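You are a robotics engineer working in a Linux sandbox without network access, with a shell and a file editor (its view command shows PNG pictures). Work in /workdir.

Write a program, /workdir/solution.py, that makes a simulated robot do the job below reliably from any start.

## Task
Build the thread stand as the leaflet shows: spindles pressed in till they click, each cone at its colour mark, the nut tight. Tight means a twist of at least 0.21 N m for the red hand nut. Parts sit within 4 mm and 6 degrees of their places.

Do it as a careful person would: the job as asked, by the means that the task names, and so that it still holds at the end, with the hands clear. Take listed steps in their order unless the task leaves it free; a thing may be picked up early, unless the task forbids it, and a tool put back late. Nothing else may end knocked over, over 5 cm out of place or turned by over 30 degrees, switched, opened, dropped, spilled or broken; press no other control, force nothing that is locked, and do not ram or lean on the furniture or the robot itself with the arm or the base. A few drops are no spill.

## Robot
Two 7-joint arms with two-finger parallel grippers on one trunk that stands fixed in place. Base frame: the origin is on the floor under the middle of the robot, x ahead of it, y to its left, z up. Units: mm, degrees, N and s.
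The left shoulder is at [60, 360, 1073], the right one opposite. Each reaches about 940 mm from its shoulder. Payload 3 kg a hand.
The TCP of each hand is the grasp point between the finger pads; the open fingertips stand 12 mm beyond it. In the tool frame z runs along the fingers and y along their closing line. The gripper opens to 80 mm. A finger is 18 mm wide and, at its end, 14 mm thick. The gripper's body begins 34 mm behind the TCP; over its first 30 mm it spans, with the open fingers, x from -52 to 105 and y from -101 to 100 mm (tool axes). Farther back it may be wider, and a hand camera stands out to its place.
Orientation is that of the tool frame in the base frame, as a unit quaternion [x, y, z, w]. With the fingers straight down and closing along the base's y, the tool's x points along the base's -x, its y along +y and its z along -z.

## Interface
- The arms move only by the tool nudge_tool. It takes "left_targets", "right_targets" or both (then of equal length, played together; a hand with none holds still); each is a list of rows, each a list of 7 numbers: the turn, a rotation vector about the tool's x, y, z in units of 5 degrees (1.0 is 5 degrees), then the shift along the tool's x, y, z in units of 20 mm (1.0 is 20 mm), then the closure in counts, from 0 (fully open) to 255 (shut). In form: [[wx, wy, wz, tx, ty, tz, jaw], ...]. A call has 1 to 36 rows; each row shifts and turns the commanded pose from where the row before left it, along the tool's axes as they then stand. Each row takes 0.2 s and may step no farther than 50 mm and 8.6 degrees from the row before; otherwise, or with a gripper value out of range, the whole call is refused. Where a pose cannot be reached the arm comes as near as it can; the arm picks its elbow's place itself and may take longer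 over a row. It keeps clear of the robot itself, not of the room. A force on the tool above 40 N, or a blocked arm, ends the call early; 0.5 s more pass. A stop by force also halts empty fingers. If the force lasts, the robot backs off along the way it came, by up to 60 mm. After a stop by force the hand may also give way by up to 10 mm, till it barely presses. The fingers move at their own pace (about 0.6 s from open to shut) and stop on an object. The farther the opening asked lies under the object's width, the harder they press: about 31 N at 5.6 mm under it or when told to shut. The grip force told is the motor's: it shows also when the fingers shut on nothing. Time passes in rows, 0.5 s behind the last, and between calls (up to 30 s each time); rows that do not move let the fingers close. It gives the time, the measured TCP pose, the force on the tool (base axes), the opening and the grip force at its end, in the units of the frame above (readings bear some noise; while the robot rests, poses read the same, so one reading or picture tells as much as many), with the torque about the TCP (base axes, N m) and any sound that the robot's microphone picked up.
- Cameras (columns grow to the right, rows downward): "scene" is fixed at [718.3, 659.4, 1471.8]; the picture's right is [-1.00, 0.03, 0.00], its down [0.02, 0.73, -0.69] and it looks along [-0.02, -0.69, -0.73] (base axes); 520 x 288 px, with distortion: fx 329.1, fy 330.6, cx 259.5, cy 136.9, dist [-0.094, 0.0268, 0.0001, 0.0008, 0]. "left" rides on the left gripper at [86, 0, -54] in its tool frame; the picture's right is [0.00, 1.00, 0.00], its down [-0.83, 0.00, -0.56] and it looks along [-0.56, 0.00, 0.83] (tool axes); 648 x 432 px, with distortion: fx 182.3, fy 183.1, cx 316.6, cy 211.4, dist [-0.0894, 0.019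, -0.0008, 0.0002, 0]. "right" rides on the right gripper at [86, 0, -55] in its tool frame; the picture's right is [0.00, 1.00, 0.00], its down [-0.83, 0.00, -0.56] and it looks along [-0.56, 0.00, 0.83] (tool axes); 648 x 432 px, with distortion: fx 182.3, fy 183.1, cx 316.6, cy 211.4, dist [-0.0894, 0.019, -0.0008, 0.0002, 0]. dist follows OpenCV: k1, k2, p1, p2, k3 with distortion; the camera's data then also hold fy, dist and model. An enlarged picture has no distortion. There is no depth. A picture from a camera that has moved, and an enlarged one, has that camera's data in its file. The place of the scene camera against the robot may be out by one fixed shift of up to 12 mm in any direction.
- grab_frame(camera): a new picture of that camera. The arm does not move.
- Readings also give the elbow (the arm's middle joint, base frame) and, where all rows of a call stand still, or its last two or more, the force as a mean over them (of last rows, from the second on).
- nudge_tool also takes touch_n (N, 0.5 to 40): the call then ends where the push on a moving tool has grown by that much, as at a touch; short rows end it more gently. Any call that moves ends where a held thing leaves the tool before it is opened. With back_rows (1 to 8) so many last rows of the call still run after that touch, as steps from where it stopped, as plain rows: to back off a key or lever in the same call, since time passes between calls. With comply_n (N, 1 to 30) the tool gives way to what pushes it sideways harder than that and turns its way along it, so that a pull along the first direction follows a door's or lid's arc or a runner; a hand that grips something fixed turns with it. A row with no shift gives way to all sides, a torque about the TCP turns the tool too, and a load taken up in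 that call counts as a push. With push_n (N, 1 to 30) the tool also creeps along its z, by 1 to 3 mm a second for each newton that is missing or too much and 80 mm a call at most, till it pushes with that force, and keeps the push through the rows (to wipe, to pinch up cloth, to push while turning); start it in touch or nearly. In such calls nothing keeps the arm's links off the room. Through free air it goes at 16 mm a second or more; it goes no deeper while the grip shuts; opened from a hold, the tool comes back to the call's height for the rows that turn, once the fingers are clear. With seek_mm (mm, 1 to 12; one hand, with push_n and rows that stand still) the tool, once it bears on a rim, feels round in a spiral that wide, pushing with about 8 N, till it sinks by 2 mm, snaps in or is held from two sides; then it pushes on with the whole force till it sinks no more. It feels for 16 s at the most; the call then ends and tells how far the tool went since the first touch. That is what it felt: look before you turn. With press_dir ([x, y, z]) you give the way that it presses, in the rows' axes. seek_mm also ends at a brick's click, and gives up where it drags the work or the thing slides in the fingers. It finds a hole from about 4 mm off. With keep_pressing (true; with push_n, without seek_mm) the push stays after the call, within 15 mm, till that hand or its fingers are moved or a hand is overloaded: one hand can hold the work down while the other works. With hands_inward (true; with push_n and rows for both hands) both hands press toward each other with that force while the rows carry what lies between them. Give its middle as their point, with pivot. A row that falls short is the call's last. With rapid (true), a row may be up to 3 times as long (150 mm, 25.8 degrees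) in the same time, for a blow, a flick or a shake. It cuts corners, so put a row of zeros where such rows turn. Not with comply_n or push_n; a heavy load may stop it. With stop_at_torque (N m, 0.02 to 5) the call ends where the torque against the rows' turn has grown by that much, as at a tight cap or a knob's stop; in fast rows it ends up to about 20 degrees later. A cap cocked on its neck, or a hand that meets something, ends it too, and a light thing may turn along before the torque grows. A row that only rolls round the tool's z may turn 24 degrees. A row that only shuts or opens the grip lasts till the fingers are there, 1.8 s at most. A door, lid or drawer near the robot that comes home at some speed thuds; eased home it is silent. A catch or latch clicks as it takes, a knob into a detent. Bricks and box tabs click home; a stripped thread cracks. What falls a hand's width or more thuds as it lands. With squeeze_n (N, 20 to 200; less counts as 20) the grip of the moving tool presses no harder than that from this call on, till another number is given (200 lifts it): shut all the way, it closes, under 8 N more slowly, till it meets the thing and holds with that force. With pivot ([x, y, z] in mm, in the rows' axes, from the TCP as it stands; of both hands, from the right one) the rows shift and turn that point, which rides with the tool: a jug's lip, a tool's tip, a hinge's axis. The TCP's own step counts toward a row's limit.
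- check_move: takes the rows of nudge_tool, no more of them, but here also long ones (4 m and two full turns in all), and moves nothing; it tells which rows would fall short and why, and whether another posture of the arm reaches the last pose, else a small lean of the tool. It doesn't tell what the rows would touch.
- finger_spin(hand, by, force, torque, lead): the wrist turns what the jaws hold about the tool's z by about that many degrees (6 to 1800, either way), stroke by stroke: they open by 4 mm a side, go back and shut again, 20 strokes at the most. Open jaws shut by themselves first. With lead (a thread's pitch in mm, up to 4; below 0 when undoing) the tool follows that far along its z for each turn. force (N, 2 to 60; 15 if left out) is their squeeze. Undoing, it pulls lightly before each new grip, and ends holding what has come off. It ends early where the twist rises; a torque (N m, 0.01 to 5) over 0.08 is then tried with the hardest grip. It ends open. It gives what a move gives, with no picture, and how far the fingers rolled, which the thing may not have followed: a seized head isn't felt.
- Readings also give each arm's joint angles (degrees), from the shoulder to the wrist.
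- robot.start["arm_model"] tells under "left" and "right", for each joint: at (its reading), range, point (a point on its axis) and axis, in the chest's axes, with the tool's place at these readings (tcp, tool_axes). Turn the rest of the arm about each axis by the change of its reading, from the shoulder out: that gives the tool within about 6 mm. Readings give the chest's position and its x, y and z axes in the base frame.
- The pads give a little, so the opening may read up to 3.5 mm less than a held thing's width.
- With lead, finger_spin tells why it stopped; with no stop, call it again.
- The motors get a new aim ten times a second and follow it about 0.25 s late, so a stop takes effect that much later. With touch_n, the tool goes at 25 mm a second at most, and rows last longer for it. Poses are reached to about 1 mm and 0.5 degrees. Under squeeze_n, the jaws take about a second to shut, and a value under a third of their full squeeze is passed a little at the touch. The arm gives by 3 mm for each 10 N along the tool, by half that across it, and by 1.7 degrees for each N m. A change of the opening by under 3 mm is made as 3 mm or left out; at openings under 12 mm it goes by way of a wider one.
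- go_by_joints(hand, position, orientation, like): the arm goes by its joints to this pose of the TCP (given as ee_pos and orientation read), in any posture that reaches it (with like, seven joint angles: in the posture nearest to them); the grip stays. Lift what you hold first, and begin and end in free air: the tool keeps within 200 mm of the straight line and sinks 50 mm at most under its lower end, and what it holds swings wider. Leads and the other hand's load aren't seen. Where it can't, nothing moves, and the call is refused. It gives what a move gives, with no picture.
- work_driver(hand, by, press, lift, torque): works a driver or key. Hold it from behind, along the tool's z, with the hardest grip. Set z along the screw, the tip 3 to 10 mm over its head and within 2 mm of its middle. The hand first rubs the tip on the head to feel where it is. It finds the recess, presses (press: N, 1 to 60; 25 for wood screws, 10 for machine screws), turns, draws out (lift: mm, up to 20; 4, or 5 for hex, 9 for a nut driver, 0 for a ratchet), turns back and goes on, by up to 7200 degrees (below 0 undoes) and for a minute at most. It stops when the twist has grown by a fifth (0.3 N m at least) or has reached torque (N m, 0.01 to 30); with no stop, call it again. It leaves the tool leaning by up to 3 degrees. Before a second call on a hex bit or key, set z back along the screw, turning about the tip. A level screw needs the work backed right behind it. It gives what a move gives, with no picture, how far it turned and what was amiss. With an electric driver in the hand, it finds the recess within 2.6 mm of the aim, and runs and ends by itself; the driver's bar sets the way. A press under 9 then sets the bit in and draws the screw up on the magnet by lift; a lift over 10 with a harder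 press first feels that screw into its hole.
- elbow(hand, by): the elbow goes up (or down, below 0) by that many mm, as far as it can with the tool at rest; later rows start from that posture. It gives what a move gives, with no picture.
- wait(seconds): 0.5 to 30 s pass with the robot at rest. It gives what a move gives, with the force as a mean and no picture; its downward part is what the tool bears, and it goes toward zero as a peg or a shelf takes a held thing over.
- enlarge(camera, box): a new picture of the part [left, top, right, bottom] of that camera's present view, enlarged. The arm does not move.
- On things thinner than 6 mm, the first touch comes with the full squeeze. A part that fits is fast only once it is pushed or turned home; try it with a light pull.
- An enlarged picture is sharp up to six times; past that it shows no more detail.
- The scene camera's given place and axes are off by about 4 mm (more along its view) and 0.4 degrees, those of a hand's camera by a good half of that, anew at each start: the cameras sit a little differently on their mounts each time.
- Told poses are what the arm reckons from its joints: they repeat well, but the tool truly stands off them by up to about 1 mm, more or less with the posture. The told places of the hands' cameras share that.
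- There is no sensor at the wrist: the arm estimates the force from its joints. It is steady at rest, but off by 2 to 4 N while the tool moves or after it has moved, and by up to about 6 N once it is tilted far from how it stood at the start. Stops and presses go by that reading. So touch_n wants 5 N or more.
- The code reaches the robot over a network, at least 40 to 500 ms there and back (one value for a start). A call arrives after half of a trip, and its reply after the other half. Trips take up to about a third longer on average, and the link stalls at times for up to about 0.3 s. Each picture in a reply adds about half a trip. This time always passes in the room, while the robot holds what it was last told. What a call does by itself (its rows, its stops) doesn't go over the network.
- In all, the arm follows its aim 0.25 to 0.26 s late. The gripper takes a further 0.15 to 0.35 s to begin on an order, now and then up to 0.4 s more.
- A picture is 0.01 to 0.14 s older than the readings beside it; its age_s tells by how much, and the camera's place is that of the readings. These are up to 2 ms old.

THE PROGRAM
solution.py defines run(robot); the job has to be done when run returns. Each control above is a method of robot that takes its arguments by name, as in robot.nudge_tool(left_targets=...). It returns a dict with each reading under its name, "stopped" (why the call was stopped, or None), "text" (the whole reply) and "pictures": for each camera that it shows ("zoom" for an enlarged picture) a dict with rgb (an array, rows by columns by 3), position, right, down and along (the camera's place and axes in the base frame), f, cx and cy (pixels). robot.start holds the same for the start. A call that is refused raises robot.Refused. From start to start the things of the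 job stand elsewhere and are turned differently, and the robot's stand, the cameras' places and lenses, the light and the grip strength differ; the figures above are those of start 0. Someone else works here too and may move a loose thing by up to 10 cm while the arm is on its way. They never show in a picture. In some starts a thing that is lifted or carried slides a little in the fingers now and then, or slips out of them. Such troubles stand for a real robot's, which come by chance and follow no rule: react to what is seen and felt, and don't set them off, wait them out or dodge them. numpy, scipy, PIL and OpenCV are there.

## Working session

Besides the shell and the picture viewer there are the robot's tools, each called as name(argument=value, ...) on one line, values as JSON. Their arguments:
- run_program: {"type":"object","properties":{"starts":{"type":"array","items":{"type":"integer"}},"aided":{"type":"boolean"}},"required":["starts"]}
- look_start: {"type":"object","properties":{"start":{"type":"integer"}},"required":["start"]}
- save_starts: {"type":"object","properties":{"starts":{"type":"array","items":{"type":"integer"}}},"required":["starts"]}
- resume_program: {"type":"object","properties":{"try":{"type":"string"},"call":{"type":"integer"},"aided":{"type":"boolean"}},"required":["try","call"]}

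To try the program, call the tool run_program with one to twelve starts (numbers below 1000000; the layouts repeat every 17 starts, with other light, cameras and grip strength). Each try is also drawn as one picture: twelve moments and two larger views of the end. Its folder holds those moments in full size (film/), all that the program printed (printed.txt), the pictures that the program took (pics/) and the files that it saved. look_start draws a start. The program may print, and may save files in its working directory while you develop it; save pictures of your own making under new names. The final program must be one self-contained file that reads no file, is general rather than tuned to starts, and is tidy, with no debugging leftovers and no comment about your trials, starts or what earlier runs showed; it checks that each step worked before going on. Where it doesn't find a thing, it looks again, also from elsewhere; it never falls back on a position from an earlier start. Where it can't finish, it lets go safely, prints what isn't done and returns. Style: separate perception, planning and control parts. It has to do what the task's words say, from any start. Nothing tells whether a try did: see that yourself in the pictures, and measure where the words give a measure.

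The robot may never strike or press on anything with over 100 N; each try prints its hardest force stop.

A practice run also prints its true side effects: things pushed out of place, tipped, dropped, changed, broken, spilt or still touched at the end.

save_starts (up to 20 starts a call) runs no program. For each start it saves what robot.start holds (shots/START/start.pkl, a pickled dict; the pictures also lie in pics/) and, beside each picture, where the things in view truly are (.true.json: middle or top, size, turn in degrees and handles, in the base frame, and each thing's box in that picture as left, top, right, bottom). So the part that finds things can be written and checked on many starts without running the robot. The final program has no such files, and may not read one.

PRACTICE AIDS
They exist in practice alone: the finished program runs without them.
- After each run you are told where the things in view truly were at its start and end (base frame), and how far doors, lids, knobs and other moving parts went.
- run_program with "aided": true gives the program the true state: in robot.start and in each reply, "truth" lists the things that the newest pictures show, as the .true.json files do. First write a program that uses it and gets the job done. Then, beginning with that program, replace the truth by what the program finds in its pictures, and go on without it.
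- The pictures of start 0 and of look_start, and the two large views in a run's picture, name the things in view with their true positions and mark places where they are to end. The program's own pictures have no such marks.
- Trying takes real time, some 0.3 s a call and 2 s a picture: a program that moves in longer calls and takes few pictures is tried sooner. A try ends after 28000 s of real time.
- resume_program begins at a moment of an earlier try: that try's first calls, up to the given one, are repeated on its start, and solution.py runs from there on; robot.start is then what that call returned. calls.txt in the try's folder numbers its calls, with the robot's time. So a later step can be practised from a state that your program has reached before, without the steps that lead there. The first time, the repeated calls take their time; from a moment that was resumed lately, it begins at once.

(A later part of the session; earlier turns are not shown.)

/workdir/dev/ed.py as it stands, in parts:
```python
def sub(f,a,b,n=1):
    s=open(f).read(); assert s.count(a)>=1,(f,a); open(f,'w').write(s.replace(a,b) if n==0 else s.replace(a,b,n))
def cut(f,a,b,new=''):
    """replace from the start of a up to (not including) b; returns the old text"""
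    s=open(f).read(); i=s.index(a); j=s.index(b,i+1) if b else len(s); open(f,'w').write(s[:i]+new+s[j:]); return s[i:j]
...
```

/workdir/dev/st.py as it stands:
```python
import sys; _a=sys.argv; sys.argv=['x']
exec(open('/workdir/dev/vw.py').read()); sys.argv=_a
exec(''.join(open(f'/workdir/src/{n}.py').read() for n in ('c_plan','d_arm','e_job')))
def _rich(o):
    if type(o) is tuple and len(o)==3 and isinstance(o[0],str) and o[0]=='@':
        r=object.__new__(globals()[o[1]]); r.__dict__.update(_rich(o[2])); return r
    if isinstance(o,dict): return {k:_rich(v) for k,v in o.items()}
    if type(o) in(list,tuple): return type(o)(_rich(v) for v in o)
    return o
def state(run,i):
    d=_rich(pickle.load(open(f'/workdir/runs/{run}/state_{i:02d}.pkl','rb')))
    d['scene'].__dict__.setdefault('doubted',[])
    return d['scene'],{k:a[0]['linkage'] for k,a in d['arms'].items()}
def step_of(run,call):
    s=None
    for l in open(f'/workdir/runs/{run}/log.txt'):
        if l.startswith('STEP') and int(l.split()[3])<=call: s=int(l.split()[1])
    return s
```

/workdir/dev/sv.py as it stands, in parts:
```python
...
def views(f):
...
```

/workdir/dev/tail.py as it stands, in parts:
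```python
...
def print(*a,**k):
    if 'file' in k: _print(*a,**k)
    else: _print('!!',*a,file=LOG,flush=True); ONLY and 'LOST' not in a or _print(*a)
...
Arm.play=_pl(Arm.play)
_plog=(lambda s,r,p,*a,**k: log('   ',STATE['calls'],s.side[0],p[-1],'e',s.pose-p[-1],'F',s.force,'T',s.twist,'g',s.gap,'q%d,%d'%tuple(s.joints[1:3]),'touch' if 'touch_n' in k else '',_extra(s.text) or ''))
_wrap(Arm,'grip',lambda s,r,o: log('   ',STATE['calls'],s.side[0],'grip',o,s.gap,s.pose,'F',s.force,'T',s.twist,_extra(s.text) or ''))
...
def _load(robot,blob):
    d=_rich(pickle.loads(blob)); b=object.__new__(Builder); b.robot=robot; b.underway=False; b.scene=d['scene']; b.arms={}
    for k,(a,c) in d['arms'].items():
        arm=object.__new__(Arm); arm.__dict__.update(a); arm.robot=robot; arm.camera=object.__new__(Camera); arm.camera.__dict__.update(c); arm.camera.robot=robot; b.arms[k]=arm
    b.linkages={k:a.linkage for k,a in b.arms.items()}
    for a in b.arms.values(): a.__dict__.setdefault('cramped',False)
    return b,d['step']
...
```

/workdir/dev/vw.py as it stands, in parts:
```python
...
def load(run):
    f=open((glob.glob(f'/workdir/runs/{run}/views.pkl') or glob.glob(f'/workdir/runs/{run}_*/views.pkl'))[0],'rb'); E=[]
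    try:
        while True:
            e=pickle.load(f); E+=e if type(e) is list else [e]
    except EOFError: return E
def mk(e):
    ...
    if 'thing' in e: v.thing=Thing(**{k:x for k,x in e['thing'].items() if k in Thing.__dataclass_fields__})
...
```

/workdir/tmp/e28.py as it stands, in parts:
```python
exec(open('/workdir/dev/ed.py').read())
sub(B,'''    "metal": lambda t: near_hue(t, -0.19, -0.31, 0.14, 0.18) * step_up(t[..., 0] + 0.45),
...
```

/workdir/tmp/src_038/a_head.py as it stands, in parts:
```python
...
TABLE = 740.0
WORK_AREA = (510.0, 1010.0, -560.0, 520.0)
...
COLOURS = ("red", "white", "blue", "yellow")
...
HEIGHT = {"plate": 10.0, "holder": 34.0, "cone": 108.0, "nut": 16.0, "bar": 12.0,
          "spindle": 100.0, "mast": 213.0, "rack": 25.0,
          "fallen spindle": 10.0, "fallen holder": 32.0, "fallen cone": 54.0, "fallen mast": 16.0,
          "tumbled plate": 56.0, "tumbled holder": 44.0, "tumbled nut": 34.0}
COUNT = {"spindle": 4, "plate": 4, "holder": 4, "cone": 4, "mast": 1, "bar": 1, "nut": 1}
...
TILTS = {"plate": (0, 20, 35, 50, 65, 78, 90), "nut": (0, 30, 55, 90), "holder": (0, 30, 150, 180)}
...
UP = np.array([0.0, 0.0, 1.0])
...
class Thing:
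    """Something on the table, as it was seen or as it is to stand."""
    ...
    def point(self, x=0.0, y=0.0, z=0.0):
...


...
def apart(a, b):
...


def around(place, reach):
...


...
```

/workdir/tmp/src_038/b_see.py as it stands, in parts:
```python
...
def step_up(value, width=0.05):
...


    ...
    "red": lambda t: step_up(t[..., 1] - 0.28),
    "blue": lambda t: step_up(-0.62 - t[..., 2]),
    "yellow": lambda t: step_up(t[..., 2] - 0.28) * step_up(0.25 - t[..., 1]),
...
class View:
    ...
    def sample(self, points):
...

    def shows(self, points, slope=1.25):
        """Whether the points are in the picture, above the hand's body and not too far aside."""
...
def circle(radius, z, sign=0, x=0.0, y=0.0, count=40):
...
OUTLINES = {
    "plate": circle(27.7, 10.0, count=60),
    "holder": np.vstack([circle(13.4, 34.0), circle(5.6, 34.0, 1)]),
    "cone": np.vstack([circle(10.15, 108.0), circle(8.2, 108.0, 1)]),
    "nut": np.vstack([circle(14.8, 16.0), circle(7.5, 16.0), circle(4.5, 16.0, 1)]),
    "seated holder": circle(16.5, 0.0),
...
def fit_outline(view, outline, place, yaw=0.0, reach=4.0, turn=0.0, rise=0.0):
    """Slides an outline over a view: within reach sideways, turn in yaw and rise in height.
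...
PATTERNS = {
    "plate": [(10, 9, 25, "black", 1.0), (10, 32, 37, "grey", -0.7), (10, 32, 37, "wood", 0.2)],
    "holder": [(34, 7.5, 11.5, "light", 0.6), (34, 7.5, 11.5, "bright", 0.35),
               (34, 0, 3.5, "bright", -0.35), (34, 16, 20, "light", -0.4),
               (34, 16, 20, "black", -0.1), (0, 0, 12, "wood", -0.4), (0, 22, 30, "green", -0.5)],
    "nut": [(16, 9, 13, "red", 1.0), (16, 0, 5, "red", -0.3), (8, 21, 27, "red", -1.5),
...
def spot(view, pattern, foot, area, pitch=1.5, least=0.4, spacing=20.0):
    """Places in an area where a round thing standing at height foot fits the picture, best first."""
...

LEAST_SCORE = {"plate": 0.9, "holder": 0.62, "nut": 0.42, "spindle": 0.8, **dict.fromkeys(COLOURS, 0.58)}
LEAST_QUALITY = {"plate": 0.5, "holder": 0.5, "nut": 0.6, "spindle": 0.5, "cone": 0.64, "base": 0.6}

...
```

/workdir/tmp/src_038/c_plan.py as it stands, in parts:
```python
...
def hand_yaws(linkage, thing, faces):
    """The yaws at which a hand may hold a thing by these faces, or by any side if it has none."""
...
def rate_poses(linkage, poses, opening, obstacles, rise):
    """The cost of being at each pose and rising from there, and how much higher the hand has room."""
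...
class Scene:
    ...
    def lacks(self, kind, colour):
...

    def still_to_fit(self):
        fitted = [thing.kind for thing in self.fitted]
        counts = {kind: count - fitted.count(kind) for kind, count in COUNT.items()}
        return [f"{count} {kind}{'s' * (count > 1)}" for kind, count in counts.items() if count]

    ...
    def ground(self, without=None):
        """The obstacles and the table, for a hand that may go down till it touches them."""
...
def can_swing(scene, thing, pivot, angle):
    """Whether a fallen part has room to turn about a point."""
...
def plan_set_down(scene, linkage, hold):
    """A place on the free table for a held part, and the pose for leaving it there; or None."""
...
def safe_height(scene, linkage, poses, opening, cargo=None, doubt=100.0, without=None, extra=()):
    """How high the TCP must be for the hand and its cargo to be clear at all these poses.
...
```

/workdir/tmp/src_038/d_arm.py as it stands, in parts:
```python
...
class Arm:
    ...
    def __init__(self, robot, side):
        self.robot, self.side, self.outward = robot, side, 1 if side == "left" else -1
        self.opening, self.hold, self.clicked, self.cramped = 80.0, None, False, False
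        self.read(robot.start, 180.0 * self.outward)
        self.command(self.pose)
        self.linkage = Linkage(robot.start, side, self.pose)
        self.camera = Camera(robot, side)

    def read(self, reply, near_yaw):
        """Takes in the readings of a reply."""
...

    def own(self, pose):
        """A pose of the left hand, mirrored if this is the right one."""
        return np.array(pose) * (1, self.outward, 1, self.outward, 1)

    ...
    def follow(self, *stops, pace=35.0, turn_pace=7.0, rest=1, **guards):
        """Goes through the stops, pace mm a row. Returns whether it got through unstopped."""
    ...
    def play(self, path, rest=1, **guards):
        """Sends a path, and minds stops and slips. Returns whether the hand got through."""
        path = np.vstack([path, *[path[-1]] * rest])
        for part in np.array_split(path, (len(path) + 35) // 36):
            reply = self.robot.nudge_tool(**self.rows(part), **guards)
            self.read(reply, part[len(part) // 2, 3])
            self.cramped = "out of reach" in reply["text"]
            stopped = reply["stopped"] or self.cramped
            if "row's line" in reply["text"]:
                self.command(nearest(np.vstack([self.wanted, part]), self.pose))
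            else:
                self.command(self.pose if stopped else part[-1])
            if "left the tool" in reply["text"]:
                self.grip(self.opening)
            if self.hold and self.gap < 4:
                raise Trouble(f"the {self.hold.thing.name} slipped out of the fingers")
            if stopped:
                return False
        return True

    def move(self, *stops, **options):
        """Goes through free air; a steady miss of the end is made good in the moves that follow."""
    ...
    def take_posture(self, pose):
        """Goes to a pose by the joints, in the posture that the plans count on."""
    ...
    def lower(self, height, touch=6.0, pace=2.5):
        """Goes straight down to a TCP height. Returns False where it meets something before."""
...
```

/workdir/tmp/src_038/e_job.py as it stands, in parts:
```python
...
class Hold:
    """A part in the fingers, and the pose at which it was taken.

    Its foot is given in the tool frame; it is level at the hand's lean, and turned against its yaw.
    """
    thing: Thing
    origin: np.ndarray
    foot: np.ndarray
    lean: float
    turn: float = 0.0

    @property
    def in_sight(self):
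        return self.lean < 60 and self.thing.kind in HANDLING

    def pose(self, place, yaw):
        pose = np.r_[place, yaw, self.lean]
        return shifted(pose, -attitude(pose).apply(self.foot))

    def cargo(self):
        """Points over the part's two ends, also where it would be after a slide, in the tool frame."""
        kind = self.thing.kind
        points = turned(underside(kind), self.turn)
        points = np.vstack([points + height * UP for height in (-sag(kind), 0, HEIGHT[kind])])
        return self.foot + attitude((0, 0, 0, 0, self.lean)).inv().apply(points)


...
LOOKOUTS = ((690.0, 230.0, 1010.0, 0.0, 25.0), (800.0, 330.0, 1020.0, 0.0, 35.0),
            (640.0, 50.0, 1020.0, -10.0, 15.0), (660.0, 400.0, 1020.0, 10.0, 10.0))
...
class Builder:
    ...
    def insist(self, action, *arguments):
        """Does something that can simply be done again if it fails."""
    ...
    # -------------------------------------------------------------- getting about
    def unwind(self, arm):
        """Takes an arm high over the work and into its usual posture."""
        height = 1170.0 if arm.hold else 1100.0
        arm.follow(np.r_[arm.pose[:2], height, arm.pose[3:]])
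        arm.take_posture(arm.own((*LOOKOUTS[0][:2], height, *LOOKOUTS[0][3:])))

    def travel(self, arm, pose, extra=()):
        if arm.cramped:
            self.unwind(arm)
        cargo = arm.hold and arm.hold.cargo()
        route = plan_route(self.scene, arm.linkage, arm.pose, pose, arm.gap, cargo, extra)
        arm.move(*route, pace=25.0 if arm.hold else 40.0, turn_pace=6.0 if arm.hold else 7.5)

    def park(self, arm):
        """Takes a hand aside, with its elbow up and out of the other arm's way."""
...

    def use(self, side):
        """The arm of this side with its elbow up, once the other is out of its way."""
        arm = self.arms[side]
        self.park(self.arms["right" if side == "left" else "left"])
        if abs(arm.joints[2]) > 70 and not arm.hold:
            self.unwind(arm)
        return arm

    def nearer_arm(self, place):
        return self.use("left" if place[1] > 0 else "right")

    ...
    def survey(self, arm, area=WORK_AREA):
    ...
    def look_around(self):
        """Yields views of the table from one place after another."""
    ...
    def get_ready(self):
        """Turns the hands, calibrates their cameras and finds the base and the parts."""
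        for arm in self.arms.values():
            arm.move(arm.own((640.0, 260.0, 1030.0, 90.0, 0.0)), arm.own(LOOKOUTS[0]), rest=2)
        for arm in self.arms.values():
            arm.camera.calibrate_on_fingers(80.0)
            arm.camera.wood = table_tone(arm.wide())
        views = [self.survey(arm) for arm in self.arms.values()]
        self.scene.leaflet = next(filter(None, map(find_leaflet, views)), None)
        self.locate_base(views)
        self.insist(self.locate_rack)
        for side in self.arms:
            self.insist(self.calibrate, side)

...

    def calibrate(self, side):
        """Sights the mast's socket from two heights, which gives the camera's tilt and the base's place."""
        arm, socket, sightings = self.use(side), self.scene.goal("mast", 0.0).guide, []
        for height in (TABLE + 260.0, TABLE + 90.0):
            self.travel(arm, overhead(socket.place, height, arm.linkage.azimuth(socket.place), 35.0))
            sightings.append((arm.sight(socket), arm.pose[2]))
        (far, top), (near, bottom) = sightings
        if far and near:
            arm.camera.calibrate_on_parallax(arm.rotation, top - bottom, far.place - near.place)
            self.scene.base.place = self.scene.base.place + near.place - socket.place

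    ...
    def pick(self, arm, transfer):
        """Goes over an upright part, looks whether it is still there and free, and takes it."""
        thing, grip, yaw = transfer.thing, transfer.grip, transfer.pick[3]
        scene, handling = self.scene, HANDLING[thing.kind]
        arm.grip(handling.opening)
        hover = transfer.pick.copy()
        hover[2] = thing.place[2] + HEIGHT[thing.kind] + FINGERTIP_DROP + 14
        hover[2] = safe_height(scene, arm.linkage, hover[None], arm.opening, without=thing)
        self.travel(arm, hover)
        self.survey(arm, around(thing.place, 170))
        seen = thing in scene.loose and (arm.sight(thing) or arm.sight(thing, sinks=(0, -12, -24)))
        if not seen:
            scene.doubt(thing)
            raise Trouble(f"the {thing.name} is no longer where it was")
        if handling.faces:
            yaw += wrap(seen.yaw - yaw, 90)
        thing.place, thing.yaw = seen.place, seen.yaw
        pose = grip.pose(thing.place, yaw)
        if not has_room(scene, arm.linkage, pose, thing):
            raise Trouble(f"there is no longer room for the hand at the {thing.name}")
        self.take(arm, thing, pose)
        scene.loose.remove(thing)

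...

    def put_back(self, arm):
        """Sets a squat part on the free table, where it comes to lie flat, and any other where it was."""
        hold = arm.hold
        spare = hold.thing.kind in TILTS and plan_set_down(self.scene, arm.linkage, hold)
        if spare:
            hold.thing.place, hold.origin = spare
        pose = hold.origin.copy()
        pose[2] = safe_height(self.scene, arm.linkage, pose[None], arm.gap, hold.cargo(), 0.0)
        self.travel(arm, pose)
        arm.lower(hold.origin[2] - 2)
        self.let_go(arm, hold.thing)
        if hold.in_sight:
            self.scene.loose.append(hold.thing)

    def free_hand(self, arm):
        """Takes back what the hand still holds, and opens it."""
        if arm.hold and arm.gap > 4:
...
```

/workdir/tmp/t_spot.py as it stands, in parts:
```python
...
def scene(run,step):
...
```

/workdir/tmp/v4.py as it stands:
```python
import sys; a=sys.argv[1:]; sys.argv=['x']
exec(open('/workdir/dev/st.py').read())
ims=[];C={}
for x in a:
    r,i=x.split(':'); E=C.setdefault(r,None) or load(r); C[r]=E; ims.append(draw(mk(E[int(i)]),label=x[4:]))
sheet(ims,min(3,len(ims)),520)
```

View /workdir/tmp/m.png

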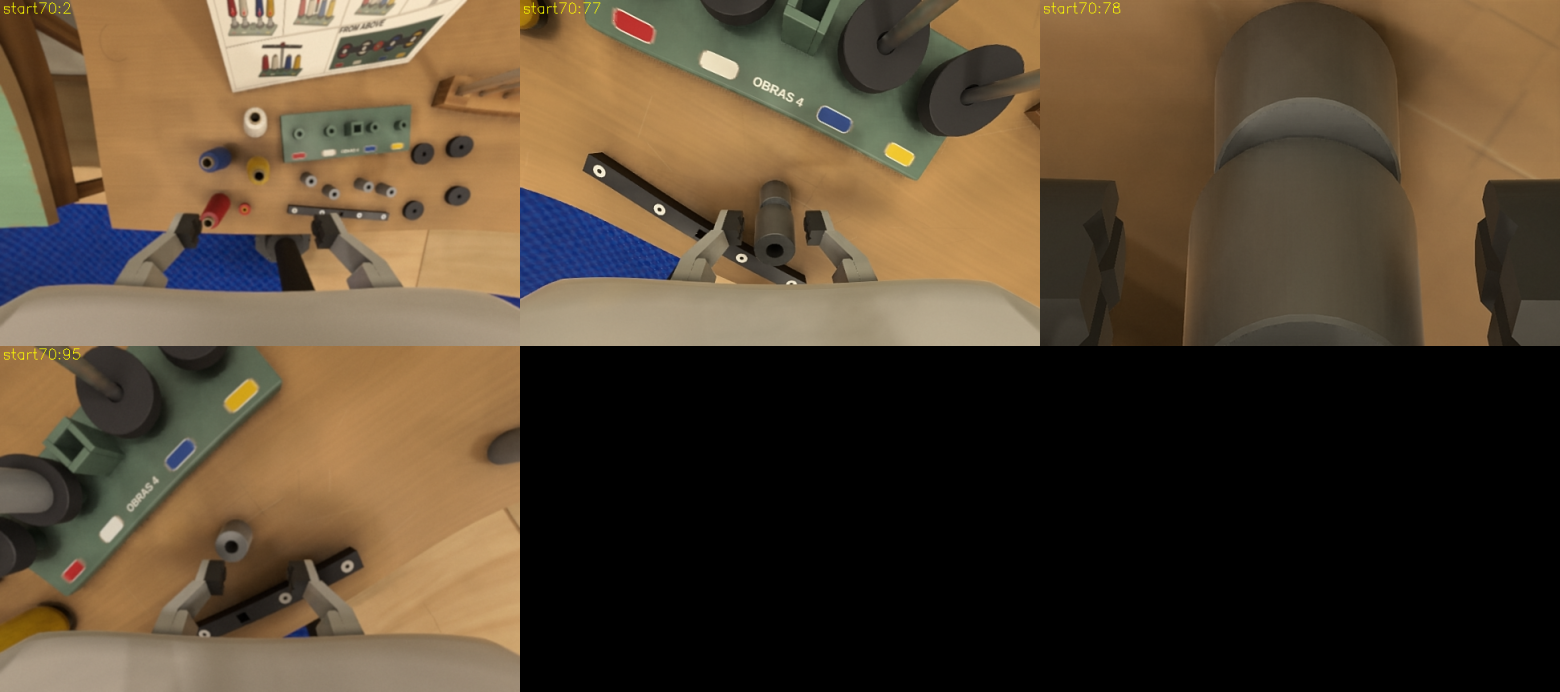

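```bash
cd /workdir && cat dev/vw.py; cat > tmp/q2.py <<'E'
exec(open('/workdir/dev/st.py').read())
np.set_printoptions(precision=2,suppress=True,linewidth=200)
E=load('038_start70')
for i in (2,3,62,64,80,91,98):
    v=mk(E[i]); 
    T=[t for t in E[i]['truth'] or [] if 'thread cone' in t['name']]
    for t in T:
        c=t['name'].split()[0]; p=np.r_[t['centre'][:2],TABLE]
        s=spot(v,PATTERNS[c],TABLE,around(p,20),least=0.1)
        if s:
            pl,_,q=fit_outline(v,OUTLINES['cone'],s[0][0])
            print(i,c,p,s[0][0]-p,'score %.2f q %.2f'%(s[0][1],q), np.median(v.sample(circle(14.0,98.0)[:,:3]+p),0))
E
python3 tmp/q2.py
```

```text
import glob,pickle,time,sys,os
exec(''.join(open(f'/workdir/src/{n}.py').read() for n in ('a_head','b_see')))
np.set_printoptions(precision=2,suppress=True,linewidth=220)
def load(run):
    f=open((glob.glob(f'/workdir/runs/{run}/views.pkl') or glob.glob(f'/workdir/runs/{run}_*/views.pkl'))[0],'rb'); E=[]
    try:
        while True:
            e=pickle.load(f); E+=e if type(e) is list else [e]
    except EOFError: return E
def mk(e):
    p=dict(e['pic']); p['rgb']=cv2.imdecode(p['rgb'],1); v=View(p,e['origin'],e['axes'],e['wood']); v.rgb=p['rgb']; v.e=e
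    if 'thing' in e: v.thing=Thing(**{k:x for k,x in e['thing'].items() if k in Thing.__dataclass_fields__})
    return v
def draw(v,outline=None,place=None,yaw=0,label=''):
    im=v.rgb[:,:,::-1].copy()
    if outline is not None:
        for u,w in v.project(turned(outline[:,:3],yaw)+place): cv2.circle(im,(int(u*8),int(w*8)),8,(0,0,255),-1,cv2.LINE_AA,3)
    cv2.putText(im,label,(3,16),0,0.6,(0,255,255),1); return im
def sheet(ims,cols,W=432):
    ims=[cv2.resize(i,(W,W*2//3),interpolation=cv2.INTER_AREA) for i in ims]
    while len(ims)%cols: ims.append(0*ims[0])
    cv2.imwrite('/workdir/tmp/m.png',np.vstack([np.hstack(ims[i:i+cols]) for i in range(0,len(ims),cols)]))
if __name__=='__main__' and len(sys.argv)>3:
    E=load(sys.argv[1]); ims=[]
    for i in sys.argv[3:]:
        v=mk(E[int(i)])
        if os.environ.get('O') and hasattr(v,'thing'):
            t=v.thing; p,y,q=fit_outline(v,OUTLINES[t.kind],t.place,t.yaw,6,3 if t.kind in('bar','mast') else 0); ims.append(draw(v,OUTLINES[t.kind],p,y,'%s q%.2f'%(i,q)))
        else: ims.append(draw(v,label=i))
    sheet(ims,int(sys.argv[2]),int(os.environ.get('W',432)))
2 red [603. 319. 740.] [ 1. -2.  0.] score 0.72 q 0.76 [-0.24  0.41 -0.28]
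2 white [791. 232. 740.] [ 2.5 -0.5  0. ] score 0.76 q 0.81 [ 0.53 -0.2  -0.29]
2 blue [716. 315. 740.] [-0.5 -0.5  0. ] score 0.57 q 0.80 [-0.37 -0.32 -0.72]
2 yellow [694. 225. 740.] [2.5 1.  0. ] score 0.61 q 0.83 [-0.16 -0.03  0.42]
64 red [603. 319. 740.] [ 1. -2.  0.] score 0.74 q 0.82 [-0.35  0.46 -0.28]
64 white [791. 232. 740.] [1.  2.5 0. ] score 0.75 q 0.79 [ 0.41 -0.2  -0.28]
64 blue [716. 315. 740.] [  2.5 -11.    0. ] score 0.59 q 0.64 [-0.36 -0.22 -0.43]
64 yellow [694. 225. 740.] [ 2.5 -5.   0. ] score 0.62 q 0.82 [-0.14 -0.04  0.47]
80 red [603. 319. 740.] [ 2.5 -0.5  0. ] score 0.73 q 0.75 [-0.3   0.43 -0.28]
80 white [791. 232. 740.] [4. 1. 0.] score 0.76 q 0.81 [ 0.53 -0.2  -0.29]
80 blue [716. 315. 740.] [ 1.  -0.5  0. ] score 0.56 q 0.80 [-0.38 -0.3  -0.71]
80 yellow [694. 225. 740.] [2.5 1.  0. ] score 0.63 q 0.83 [-0.12 -0.03  0.45]
91 red [603. 319. 740.] [ 2.5 -0.5  0. ] score 0.72 q 0.76 [-0.23  0.42 -0.28]
91 white [791. 232. 740.] [2.5 1.  0. ] score 0.76 q 0.81 [ 0.58 -0.2  -0.29]
91 blue [716. 315. 740.] [ 1.  -0.5  0. ] score 0.55 q 0.80 [-0.33 -0.3  -0.71]
91 yellow [694. 225. 740.] [2.5 1.  0. ] score 0.62 q 0.83 [-0.08 -0.03  0.44]
98 red [603. 319. 740.] [ 2.5 -0.5  0. ] score 0.72 q 0.76 [-0.24  0.43 -0.25]
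98 white [791. 232. 740.] [2.5 1.  0. ] score 0.76 q 0.81 [ 0.57 -0.2  -0.28]
98 blue [716. 315. 740.] [ 1.  -0.5  0. ] score 0.56 q 0.80 [-0.34 -0.31 -0.72]
98 yellow [694. 225. 740.] [2.5 1.  0. ] score 0.62 q 0.84 [-0.07 -0.03  0.42]
```

```bash
cd /workdir && nproc && cat > tmp/q3.py <<'E'
exec(open('/workdir/dev/st.py').read())
import multiprocessing as mp
runs={}
for d in sorted(glob.glob('/workdir/runs/0[23]*_start*/views.pkl')):
    r=d.split('/')[-2]
    if os.path.getsize(d)>1e6 and os.path.exists(d.replace('views.pkl','state_00.pkl')): runs[r.split('start')[1]]=r
def first(run,n):
    f=open(f'/workdir/runs/{run}/views.pkl','rb'); return [pickle.load(f) for _ in range(n)]
def job(run):
    out=[]
    for i,e in list(enumerate(first(run,5)))[2:]:
        if not e or not e['truth']: continue
        v=mk(e)
        for kind,foot in (('cone',TABLE),('plate',TABLE),('holder',TABLE),('nut',TABLE),('spindle',TABLE+5)):
            for c in COLOURS if kind=='cone' else ('',):
                name=c or kind
                T=[t for t in e['truth'] if {'cone':c+' thread cone','plate':'plate','holder':'holder','nut':'nut','spindle':'spindle'}[kind] in t['name'] and 'rack' not in t['name']]
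                got=set()
                for p,s in spot(v,PATTERNS[name],foot,WORK_AREA,least=LEAST_SCORE[name]-0.2):
                    p,_,q=fit_outline(v,OUTLINES[kind],p)
                    ok=[j for j,t in enumerate(T) if apart(t['centre'],p)<12]; got|=set(ok)
                    tone=np.median(v.sample(circle(14.0,98.0)[:,:3]+p),0)
                    out.append((run,i,name,bool(ok),s,q,tone,p,np.linalg.norm((p-v.origin)[:2])))
                for j,t in enumerate(T):
                    p=np.r_[t['centre'][:2],foot]
                    if j not in got and v.shows(p) and v.shows(p+HEIGHT[kind]*UP): out.append((run,i,name,True,0,0,np.zeros(3),p,np.linalg.norm((p-v.origin)[:2])))
    return out
if __name__=='__main__':
    print(len(runs))
    with mp.Pool(4) as P: R=sum(P.map(job,runs.values()),[])
    pickle.dump(R,open('/workdir/tmp/q3.pkl','wb'))
E
time python3 tmp/q3.py; cat > tmp/q4.py <<'E'
import pickle,numpy as np
np.set_printoptions(precision=2,suppress=True,linewidth=200)
R=pickle.load(open('/workdir/tmp/q3.pkl','rb'))
for n in ('red','white','blue','yellow','plate','holder','nut','spindle'):
    T=[r for r in R if r[2]==n and r[3]]; F=[r for r in R if r[2]==n and not r[3]]
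    best={}
    for r in T:
        k=(r[0],tuple(np.round(r[7][:2]/1000)) if n in('red','white','blue','yellow','nut') else None,)
        if n in('red','white','blue','yellow','nut'):
            k=r[0]
            if r[4]+r[5]>sum(best.get(k,(0,0))): best[k]=(r[4],r[5])
    N=[r for r in T if r[8]<260]
    print(n,len(T),'near score pct',np.percentile([r[4] for r in N],[0,1,5,25,50]),'q',np.percentile([r[5] for r in N],[0,1,5,25,50]))
    if best: print('   best per run lowest',sorted((round(s,2),round(q,2),k[4:]) for k,(s,q) in best.items())[:6])
    if n in('red','white','blue','yellow'): print('   tone',np.percentile([r[6] for r in N if r[4]],[0,5,50,95,100],axis=0).T.round(2).tolist())
    print('   false',len(F),sorted(((round(r[4],2),round(r[5],2)) for r in F if r[5]>{'plate':.5,'holder':.5,'nut':.6,'spindle':.5}.get(n,.64)),reverse=True)[:10])
E
python3 tmp/q4.py
```

```text
2
70
red 72 near score pct [0.45 0.46 0.68 0.7  0.72] q [0.38 0.42 0.51 0.81 0.83]
   best per run lowest [(0.66, 0.8, 'start71'), (0.67, 0.84, 'start54'), (0.68, 0.81, 'start22'), (0.68, 0.84, 'start3'), (0.68, 0.84, 'start41'), (0.68, 0.84, 'start56')]
   tone [[-0.52, -0.42, -0.26, -0.12, -0.06], [-0.11, 0.38, 0.46, 0.57, 0.65], [-0.34, -0.34, -0.32, -0.25, -0.08]]
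   false 49 []
white 71 near score pct [0.39 0.54 0.68 0.72 0.74] q [0.42 0.61 0.74 0.77 0.78]
   best per run lowest [(0.61, 0.76, 'start75'), (0.64, 0.81, 'start66'), (0.67, 0.77, 'start44'), (0.68, 0.77, 'start24'), (0.69, 0.76, 'start41'), (0.7, 0.76, 'start20')]
   tone [[0.37, 0.39, 0.54, 0.64, 0.69], [-0.24, -0.22, -0.2, -0.19, -0.18], [-0.31, -0.29, -0.28, -0.27, -0.26]]
   false 304 [(0.54, 0.71), (0.54, 0.67), (0.53, 0.65), (0.52, 0.72), (0.52, 0.66), (0.52, 0.66), (0.51, 0.65), (0.51, 0.64), (0.5, 0.69), (0.5, 0.68)]
blue 70 near score pct [0.53 0.55 0.6  0.66 0.68] q [0.7  0.71 0.73 0.77 0.79]
   best per run lowest [(0.53, 0.84, 'start36'), (0.57, 0.8, 'start70'), (0.58, 0.85, 'start19'), (0.59, 0.83, 'start53'), (0.6, 0.84, 'start2'), (0.61, 0.77, 'start48')]
   tone [[-0.49, -0.37, -0.2, -0.05, 0.04], [-0.46, -0.43, -0.36, -0.33, -0.32], [-0.87, -0.84, -0.75, -0.68, -0.64]]
   false 30 []
yellow 70 near score pct [0.52 0.53 0.55 0.59 0.61] q [0.83 0.83 0.83 0.86 0.87]
   best per run lowest [(0.52, 0.86, 'start9'), (0.53, 0.85, 'start26'), (0.54, 0.83, 'start77'), (0.54, 0.85, 'start35'), (0.56, 0.83, 'start51'), (0.56, 0.83, 'start78')]
   tone [[-0.35, -0.27, -0.1, 0.15, 0.27], [-0.05, -0.05, -0.03, -0.02, -0.01], [0.36, 0.39, 0.51, 0.61, 0.69]]
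   false 13 []
plate 661 near score pct [0.   0.   1.02 1.09 1.11] q [0.   0.   0.76 0.78 0.79]
   false 0 []
holder 757 near score pct [0.   0.   0.78 0.88 0.9 ] q [0.   0.   0.8  0.83 0.84]
   false 51 [(0.61, 0.7), (0.6, 0.73), (0.56, 0.61), (0.54, 0.64), (0.52, 0.54), (0.5, 0.75), (0.5, 0.61), (0.49, 0.61), (0.49, 0.52), (0.48, 0.61)]
real	4m51.252s
user	7m56.719s
sys	1m33.466s
Traceback (most recent call last):
  File "/workdir/tmp/q4.py", line 13, in <module>
    print(n,len(T),'near score pct',np.percentile([r[4] for r in N],[0,1,5,25,50]),'q',np.percentile([r[5] for r in N],[0,1,5,25,50]))
                                    ~~~~~~~~~~~~~^^^^^^^^^^^^^^^^^^^^^^^^^^^^^^^^^
IndexError: index -1 is out of bounds for axis 0 with size 0
```

```bash
cd /workdir && cat > tmp/q4.py <<'E'
import pickle,numpy as np
np.set_printoptions(precision=2,suppress=True,linewidth=200)
R=pickle.load(open('/workdir/tmp/q3.pkl','rb'))
for n in ('nut','spindle','holder','plate'):
    T=[r for r in R if r[2]==n and r[3]]; F=[r for r in R if r[2]==n and not r[3]]
    print(n,len(T),len(F))
    if T:
        print('  score',np.percentile([r[4] for r in T if r[4]],[0,1,5,25,50]),'q',np.percentile([r[5] for r in T if r[4]],[0,1,5,25,50]),'missed',sum(r[4]==0 for r in T))
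    print('   false',sorted(((round(r[4],2),round(r[5],2)) for r in F if r[5]>{'plate':.5,'holder':.5,'nut':.6,'spindle':.5}.get(n,.64)),reverse=True)[:10])
best={}
for r in R:
    if r[2]=='nut' and r[4]+r[5]>sum(best.get(r[0],(0,0))): best[r[0]]=(r[4],r[5])
print(sorted((round(s,2),round(q,2),k[4:]) for k,(s,q) in best.items())[:8])
for n in ('red','blue','yellow'):
    print(n,'false any',sorted(((round(r[4],2),round(r[5],2)) for r in R if r[2]==n and not r[3]),reverse=True)[:8])
E
python3 tmp/q4.py; for f in runs/03[0-8]_*/log.txt; do grep -m3 survey $f | tail -1 | grep -v "s4 p4 h4 c4 m. b1 n1" | sed "s|^|$f|"; done
```

```text
nut 0 116
   false [(0.94, 0.86), (0.94, 0.86), (0.93, 0.87), (0.93, 0.87), (0.93, 0.85), (0.93, 0.84), (0.92, 0.88), (0.92, 0.87), (0.92, 0.87), (0.92, 0.87)]
spindle 140 1210
  score [0.79 0.85 0.95 1.03 1.05] q [0.78 0.78 0.79 0.81 0.83] missed 0
   false [(1.09, 0.84), (1.08, 0.86), (1.08, 0.85), (1.08, 0.85), (1.08, 0.85), (1.08, 0.85), (1.08, 0.84), (1.08, 0.84), (1.08, 0.84), (1.08, 0.84)]
holder 757 51
  score [0.42 0.62 0.72 0.83 0.88] q [0.56 0.67 0.76 0.81 0.83] missed 53
   false [(0.61, 0.7), (0.6, 0.73), (0.56, 0.61), (0.54, 0.64), (0.52, 0.54), (0.5, 0.75), (0.5, 0.61), (0.49, 0.61), (0.49, 0.52), (0.48, 0.61)]
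plate 661 0
  score [0.7  0.82 0.96 1.09 1.11] q [0.71 0.74 0.76 0.78 0.79] missed 12
   false []
[(0.53, 0.83, 'start17'), (0.55, 0.84, 'start68'), (0.56, 0.79, 'start71'), (0.56, 0.83, 'start75'), (0.56, 0.84, 'start0'), (0.57, 0.82, 'start76'), (0.6, 0.81, 'start51'), (0.6, 0.82, 'start34')]
red false any [(0.47, 0.6), (0.47, 0.59), (0.47, 0.27), (0.47, 0.24), (0.46, 0.63), (0.46, 0.62), (0.46, 0.61), (0.46, 0.61)]
blue false any [(0.47, 0.22), (0.47, 0.22), (0.47, 0.21), (0.47, 0.18), (0.47, 0.17), (0.46, 0.22), (0.46, 0.2), (0.46, 0.2)]
yellow false any [(0.42, 0.2), (0.41, 0.18), (0.4, 0.23), (0.4, 0.19), (0.39, 0.23), (0.39, 0.22), (0.39, 0.18), (0.39, 0.17)]
runs/030_start0/log.txt  survey 4 s5 p4 h4 c3 m0 b1 n1
runs/030_start11/log.txt  survey 4 s5 p4 h4 c4 m0 b1 n1
runs/030_start13/log.txt  survey 4 s5 p4 h4 c3 m0 b1 n1
runs/030_start2/log.txt  survey 4 s5 p4 h4 c4 m0 b1 n1
runs/030_start7/log.txt  survey 4 s5 p4 h4 c4 m0 b1 n1
runs/030_start9/log.txt  survey 4 s5 p4 h4 c3 m0 b1 n1
runs/031_start0/log.txt  survey 4 s5 p4 h4 c3 m0 b1 n1
runs/031_start11/log.txt  survey 4 s5 p4 h4 c4 m0 b1 n1
runs/031_start13/log.txt  survey 4 s5 p4 h4 c3 m0 b1 n1
runs/031_start6/log.txt  survey 4 s5 p4 h4 c4 m0 b1 n1
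runs/031_start9/log.txt  survey 4 s5 p4 h4 c3 m0 b1 n1
runs/032_start12/log.txt  survey 4 s5 p4 h4 c3 m0 b1 n1
runs/032_start14/log.txt  survey 4 s5 p4 h4 c3 m0 b1 n1
runs/032_start5/log.txt  survey 4 s5 p4 h4 c4 m0 b1 n1
runs/032_start8/log.txt  survey 4 s5 p4 h4 c4 m0 b1 n1
runs/033_start34/log.txt  survey 4 s5 p4 h4 c3 m0 b1 n1
runs/033_start35/log.txt  survey 4 s4 p4 h4 c3 m0 b1 n1
runs/033_start36/log.txt  survey 4 s4 p4 h4 c3 m0 b1 n1
runs/033_start37/log.txt  survey 4 s5 p4 h4 c4 m0 b1 n1
runs/033_start38/log.txt  survey 4 s6 p4 h4 c4 m0 b1 n1
runs/033_start42/log.txt  survey 4 s5 p4 h4 c4 m0 b1 n1
runs/033_start44/log.txt  survey 4 s5 p4 h4 c4 m0 b1 n1
runs/033_start45/log.txt  survey 4 s4 p4 h4 c3 m0 b1 n1
runs/034_start46/log.txt  survey 4 s5 p4 h4 c4 m0 b1 n1
runs/034_start47/log.txt  survey 4 s5 p4 h4 c3 m0 b1 n1
runs/034_start50/log.txt  survey 4 s5 p4 h4 c4 m0 b1 n1
runs/034_start51/log.txt  survey 4 s4 p4 h4 c3 m0 b1 n1
runs/035_start51/log.txt  survey 4 s4 p4 h4 c3 m0 b1 n1
runs/035_start52/log.txt  survey 4 s5 p4 h4 c4 m0 b1 n1
runs/035_start56/log.txt  survey 4 s5 p4 h4 c3 m0 b1 n1
runs/035_start63/log.txt  survey 4 s5 p4 h4 c3 m0 b1 n1
runs/035_start64/log.txt  survey 4 s6 p4 h4 c3 m0 b1 n1
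runs/035_start65/log.txt  survey 4 s5 p4 h4 c4 m0 b1 n1
runs/036_start56/log.txt  survey 4 s6 p4 h4 c3 m0 b1 n1
runs/036_start63/log.txt  survey 4 s5 p4 h4 c4 m0 b1 n1
runs/036_start64/log.txt  survey 4 s6 p4 h4 c3 m0 b0 n1
runs/036_start65/log.txt  survey 4 s5 p4 h4 c4 m0 b1 n1
runs/036_start66/log.txt  survey 4 s4 p4 h4 c3 m0 b1 n1
runs/037_start47/log.txt  survey 4 s5 p4 h4 c3 m0 b1 n1
runs/037_start50/log.txt  survey 4 s5 p4 h4 c4 m0 b1 n1
runs/037_start51/log.txt  survey 4 s4 p4 h4 c3 m0 b1 n1
runs/037_start65/log.txt  survey 4 s5 p4 h4 c4 m0 b1 n1
runs/038_start69/log.txt  survey 4 s5 p4 h4 c3 m0 b1 n1
runs/038_start70/log.txt  survey 4 s4 p4 h4 c3 m0 b1 n1
runs/038_start71/log.txt  survey 4 s5 p4 h4 c4 m0 b1 n1
runs/038_start72/log.txt  survey 4 s5 p4 h4 c4 m0 b1 n1
runs/038_start73/log.txt  survey 4 s6 p4 h4 c4 m0 b1 n1
runs/038_start74/log.txt  survey 4 s5 p4 h4 c4 m0 b1 n1
runs/038_start75/log.txt  survey 4 s5 p4 h4 c4 m0 b1 n1
runs/038_start76/log.txt  survey 4 s5 p4 h4 c4 m0 b1 n1
runs/038_start77/log.txt  survey 4 s4 p4 h4 c3 m0 b1 n1
runs/038_start78/log.txt  survey 4 s5 p4 h4 c3 m0 b1 n1
runs/038_start79/log.txt  survey 4 s5 p4 h4 c4 m0 b1 n1
```

```bash
cd /workdir && cat dev/ed.py && cat > tmp/e33.py <<'E'
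exec(open('/workdir/dev/ed.py').read())
sub(B,'''LEAST_SCORE = {"plate": 0.9, "holder": 0.62, "nut": 0.42, "spindle": 0.8, **dict.fromkeys(COLOURS, 0.58)}''',
'''LEAST_SCORE = {"plate": 0.9, "holder": 0.62, "nut": 0.42, "spindle": 0.8,
               "red": 0.55, "white": 0.58, "blue": 0.42, "yellow": 0.42}''')
sub(B,'step_up(-0.62 - t[..., 2])','step_up(-0.57 - t[..., 2])')
sub(C,'''    def still_to_fit(self):''','''    def is_complete(self):
        return not any(self.lacks(kind, colour) for kind in COUNT
                       for colour in (COLOURS if kind == "cone" else ("",)))

    def still_to_fit(self):''')
sub(D,'''        self.opening, self.hold, self.clicked, self.cramped = 80.0, None, False, False
''','''        self.opening, self.hold, self.clicked, self.cramped, self.way_back = 80.0, None, False, False, ()
''')
sub(D,'''    def own(self, pose):''','''    @property
    def wound(self):
        """Whether the elbow has drifted or the wrist has flipped, so that the plans no longer hold."""
        return self.cramped or abs(self.joints[2]) > 70 or abs(self.joints[4]) > 100

    def own(self, pose):''')
sub(D,'''            self.cramped = "out of reach" in reply["text"]
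            stopped = reply["stopped"] or self.cramped
''','''            short, passed = "out of reach" in reply["text"], np.linalg.norm(path - self.pose, axis=1).argmin()
            stopped, self.cramped = reply["stopped"] or short, self.cramped or short
            self.way_back = path[max(passed - 2, 0)::-1] if short else ()
''')
cut(E,'    def unwind(self, arm):','        cargo = arm.hold and','''    def unwind(self, arm):
        """Takes an empty hand high over the work and the arm into its usual posture."""
        top = np.r_[arm.pose[:2], 1100.0, arm.pose[3:]]
        if not arm.follow(top):
            arm.follow(np.r_[arm.pose[:4], 40.0], np.r_[top[:4], 40.0])
        arm.take_posture(arm.own((*LOOKOUTS[0][:2], top[2], *LOOKOUTS[0][3:])))

    def travel(self, arm, pose, extra=()):
        if arm.wound and not arm.hold:
            self.unwind(arm)
''')
cut(E,'    def use(self, side):','    def nearer_arm','''    def use(self, side):
        """The arm of this side, once the other is out of its way."""
        self.park(self.arms["right" if side == "left" else "left"])
        return self.arms[side]

''')
sub(E,'''        self.insist(self.locate_rack)
''','''        self.insist(self.locate_rack)
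        self.insist(self.locate_parts)
''')
sub(E,'''    def calibrate(self, side):''','''    def locate_parts(self):
        """Looks from one place after another while any part is unaccounted for."""
        for _ in itertools.chain([None], self.look_around()):
            if self.scene.is_complete():
                return

    def calibrate(self, side):''')
sub(E,'''        self.travel(arm, hover)
        self.survey(arm, around(thing.place, 170))''','''        self.travel(arm, hover)
        if arm.wound:
            self.travel(arm, hover)
        self.survey(arm, around(thing.place, 170))''')
cut(E,'    def put_back(self, arm):','        arm.lower(hold.origin[2] - 2)','''    def put_back(self, arm):
        """Sets a squat part on the free table, where it comes to lie flat, and any other where it was.

        A hand that could reach no farther first goes back the way it came.
        """
        hold = arm.hold
        if len(arm.way_back):
            arm.move(*arm.way_back)
        if np.abs(np.delete(arm.pose - hold.origin, 2)).max() > 3:
            spare = hold.thing.kind in TILTS and plan_set_down(self.scene, arm.linkage, hold)
            if spare:
                hold.thing.place, hold.origin = spare
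            pose = hold.origin.copy()
            pose[2] = safe_height(self.scene, arm.linkage, pose[None], arm.gap, hold.cargo(), 0.0)
            self.travel(arm, pose)
''')
sub(T,"'q%d,%d'%tuple(s.joints[1:3])","'q%d,%d,%d,%d'%(*s.joints[1:3],*s.joints[4:6])")
sub(T,"a.__dict__.setdefault('cramped',False)","a.__dict__.setdefault('cramped',False); a.__dict__.setdefault('way_back',())")
E
python3 tmp/e33.py && grep -n "def unwind" -A28 src/e_job.py && grep -n "def put_back" -A22 src/e_job.py && awk 'length>110' src/*.py; cat dev/lost.sh
```

```text
def sub(f,a,b,n=1):
    s=open(f).read(); assert s.count(a)>=1,(f,a); open(f,'w').write(s.replace(a,b) if n==0 else s.replace(a,b,n))
def cut(f,a,b,new=''):
    """replace from the start of a up to (not including) b; returns the old text"""
    s=open(f).read(); i=s.index(a); j=s.index(b,i+1) if b else len(s); open(f,'w').write(s[:i]+new+s[j:]); return s[i:j]
A,B,C,D,E,T=(*('/workdir/src/%s.py'%n for n in ('a_head','b_see','c_plan','d_arm','e_job')),'/workdir/dev/tail.py')
55:    def unwind(self, arm):
56-        """Takes an empty hand high over the work and the arm into its usual posture."""
57-        top = np.r_[arm.pose[:2], 1100.0, arm.pose[3:]]
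58-        if not arm.follow(top):
59-            arm.follow(np.r_[arm.pose[:4], 40.0], np.r_[top[:4], 40.0])
60-        arm.take_posture(arm.own((*LOOKOUTS[0][:2], top[2], *LOOKOUTS[0][3:])))
61-
62-    def travel(self, arm, pose, extra=()):
63-        if arm.wound and not arm.hold:
64-            self.unwind(arm)
65-        cargo = arm.hold and arm.hold.cargo()
66-        route = plan_route(self.scene, arm.linkage, arm.pose, pose, arm.gap, cargo, extra)
67-        arm.move(*route, pace=25.0 if arm.hold else 40.0, turn_pace=6.0 if arm.hold else 7.5)
68-
69-    def park(self, arm):
70-        """Takes a hand aside, with its elbow up and out of the other arm's way."""
71-        if np.abs(arm.wanted - arm.own(PARK)).max() > 1:
72-            self.travel(arm, arm.own(PARK))
73-            if abs(arm.joints[2]) > 45:
74-                arm.take_posture(arm.own(PARK))
75-
76-    def use(self, side):
77-        """The arm of this side, once the other is out of its way."""
78-        self.park(self.arms["right" if side == "left" else "left"])
79-        return self.arms[side]
80-
81-    def nearer_arm(self, place):
82-        return self.use("left" if place[1] > 0 else "right")
83-
470:    def put_back(self, arm):
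471-        """Sets a squat part on the free table, where it comes to lie flat, and any other where it was.
472-
473-        A hand that could reach no farther first goes back the way it came.
474-        """
475-        hold = arm.hold
476-        if len(arm.way_back):
477-            arm.move(*arm.way_back)
478-        if np.abs(np.delete(arm.pose - hold.origin, 2)).max() > 3:
479-            spare = hold.thing.kind in TILTS and plan_set_down(self.scene, arm.linkage, hold)
480-            if spare:
481-                hold.thing.place, hold.origin = spare
482-            pose = hold.origin.copy()
483-            pose[2] = safe_height(self.scene, arm.linkage, pose[None], arm.gap, hold.cargo(), 0.0)
484-            self.travel(arm, pose)
485-        arm.lower(hold.origin[2] - 2)
486-        self.let_go(arm, hold.thing)
487-        if hold.in_sight:
488-            self.scene.loose.append(hold.thing)
489-
490-    def free_hand(self, arm):
491-        """Takes back what the hand still holds, and opens it."""
492-        if arm.hold and arm.gap > 4:
#!/bin/bash
# the story of each step that ended LOST
for d in /workdir/runs/$1*; do echo "=== $(basename $d) drops $(grep -c 'NOTE sabotage' $d/log.txt)"
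grep -iE "^(====|!!|NOTE|RECOVER|PICK| note)" $d/log.txt | sed -E 's/np.float64\(([-0-9]+)[.0-9]*\)/\1/g; s/Grip\(side=.(.)[a-z]*., lean=([-0-9.]*), behind=([-0-9.]*), above=([0-9.]*)\).*/\1 \2/; s/Trying again: //; s/NOTE //; s/([0-9])\.[0-9]?([] ,])/\1\2/g; s/ +/ /g' | grep -vE "RECOVER \[\]|posture|!! dropped" | awk '/^====/{n=0} {k=$0; sub(/fallen [0-9]+/,"",k); if(!(k in s)||/^====/){b[n++]=$0; s[k]=1}} /LOST/{st=n>'${N:-9}'?n-'${N:-9}':0; print b[0]; for(i=st>1?st:1;i<n;i++) print "  " b[i]; n=0}' | cut -c1-${W:-150}; done
```

```bash
cd /workdir && grep -n "NOTE\|!!\|====\|RECOVER\|PICK" runs/038_start76/log.txt | cut -c1-220 | head -50
```

```text
22:==== ('spindle', 124.0)
23:PICK spindle [ 827.5 -397.8  745. ] Grip(side='right', lean=40, behind=0, above=76) [ 827.5 -397.8  821.     0.    40. ] -> [796.6 133.9 839.   35.2  40. ]
48:==== ('spindle', 52.0)
49:PICK spindle [ 829.5 -352.6  745. ] Grip(side='right', lean=40, behind=0, above=76) [ 829.5 -352.6  821.     0.    40. ] -> [809.4  63.1 839.   30.2  40. ]
74:==== ('spindle', -52.0)
75:PICK spindle [ 831.  -308.3  745. ] Grip(side='right', lean=35, behind=0, above=76) [ 831.  -308.3  821.     5.    35. ] -> [827.9 -39.3 839.   20.2  35. ]
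100:==== ('spindle', -124.0)
101:PICK spindle [ 832.7 -263.1  745. ] Grip(side='right', lean=35, behind=0, above=76) [ 832.7 -263.1  821.    10.    35. ] -> [ 840.7 -110.1  839.   -29.8   35. ]
112:!! Trying again: the spindle slipped out of the fingers.
122:NOTE standing 28 spindle [865.4 -39.5 756. ] -12 q 0.67
128:NOTE fallen 31 fallen spindle [919.1 -43.8 740. ] -42 0.0 q 0.75 True [([919.0, -45.0, 745.0], -132.0, 90)]
129:RECOVER [('spindle', [919.0, -45.0, 745.0], -132.0, 90)]
133:NOTE fallen 33 fallen spindle [919.1 -43.7 740. ] -42 0.0 q 0.75 True [([919.0, -45.0, 745.0], -132.0, 90)]
134:!! Trying again: no spindle is to be had.
143:RECOVER [('spindle', [919.0, -45.0, 745.0], -132.0, 90)]
147:NOTE fallen 37 fallen spindle [919.  -43.9 740. ] -42 0.0 q 0.75 True [([919.0, -45.0, 745.0], -132.0, 90)]
148:!! Trying again: no spindle is to be had.
157:RECOVER [('spindle', [919.0, -45.0, 745.0], -132.0, 90)]
161:NOTE fallen 41 fallen spindle [919.  -43.9 740. ] -42 0.0 q 0.75 True [([919.0, -45.0, 745.0], -132.0, 90)]
162:!! Trying again: no spindle is to be had.
171:RECOVER [('spindle', [919.0, -45.0, 745.0], -132.0, 90)]
175:NOTE fallen 45 fallen spindle [919.1 -43.7 740. ] -42 0.0 q 0.75 True [([919.0, -45.0, 745.0], -132.0, 90)]
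176:!! LOST no spindle is to be had
```

```bash
cd /workdir && python3 tmp/v4.py 038_start76:26 038_start76:30 038_start76:31; cat > tmp/q5.py <<'E'
exec(open('/workdir/dev/st.py').read())
sc,L=state('038_start76',3)
print(sc.base,sc.leaflet,sc.rack)
sc.loose=[t for t in sc.loose if t.kind!='spindle']
th=Thing('fallen spindle',np.array([919.1,-43.8,740.]),-42); sc.fallen=[th]
kind='spindle'; obstacles=sc.ground()
for side,linkage in L.items():
  for skew in (0,20,-20,38,-38,52,-52):
    for along in (0,0.22,-0.22,0.4,-0.4):
        slant=np.radians(abs(skew)); opening=10+10/np.cos(slant)+18*np.tan(slant)
        place=thing=th.point(along*100,0,16)
        poses=np.array([(*place,yaw,lean) for lean in (-45,-30,-15,0,15,30,45,55) for yaw in hand_yaws(linkage,th,(skew,180+skew))])
        c,l=rate_poses(linkage,poses,opening,obstacles,100)
        ok=np.isfinite(c)
        if ok.any():
            i=np.argmin(np.where(ok,l+0.01*c,np.inf))
            if l[i]<25: print(side,skew,along,poses[i],round(c[i],1),round(l[i],1),can_swing(sc,th,place,skew))
E
python3 tmp/q5.py
```

```text
Thing(kind='base', place=array([810.76,  10.46, 740.  ]), yaw=np.float64(10.25), colour='', slope=0.0, tilt=0.0) Thing(kind='leaflet', place=array([962.17,  62.31, 740.  ]), yaw=-2, colour='', slope=0.0, tilt=0.0) Thing(kind='rack', place=array([ 831.32, -308.48,  740.  ]), yaw=np.float64(-2.3914931669311983), colour='', slope=0.0, tilt=0.0)
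```

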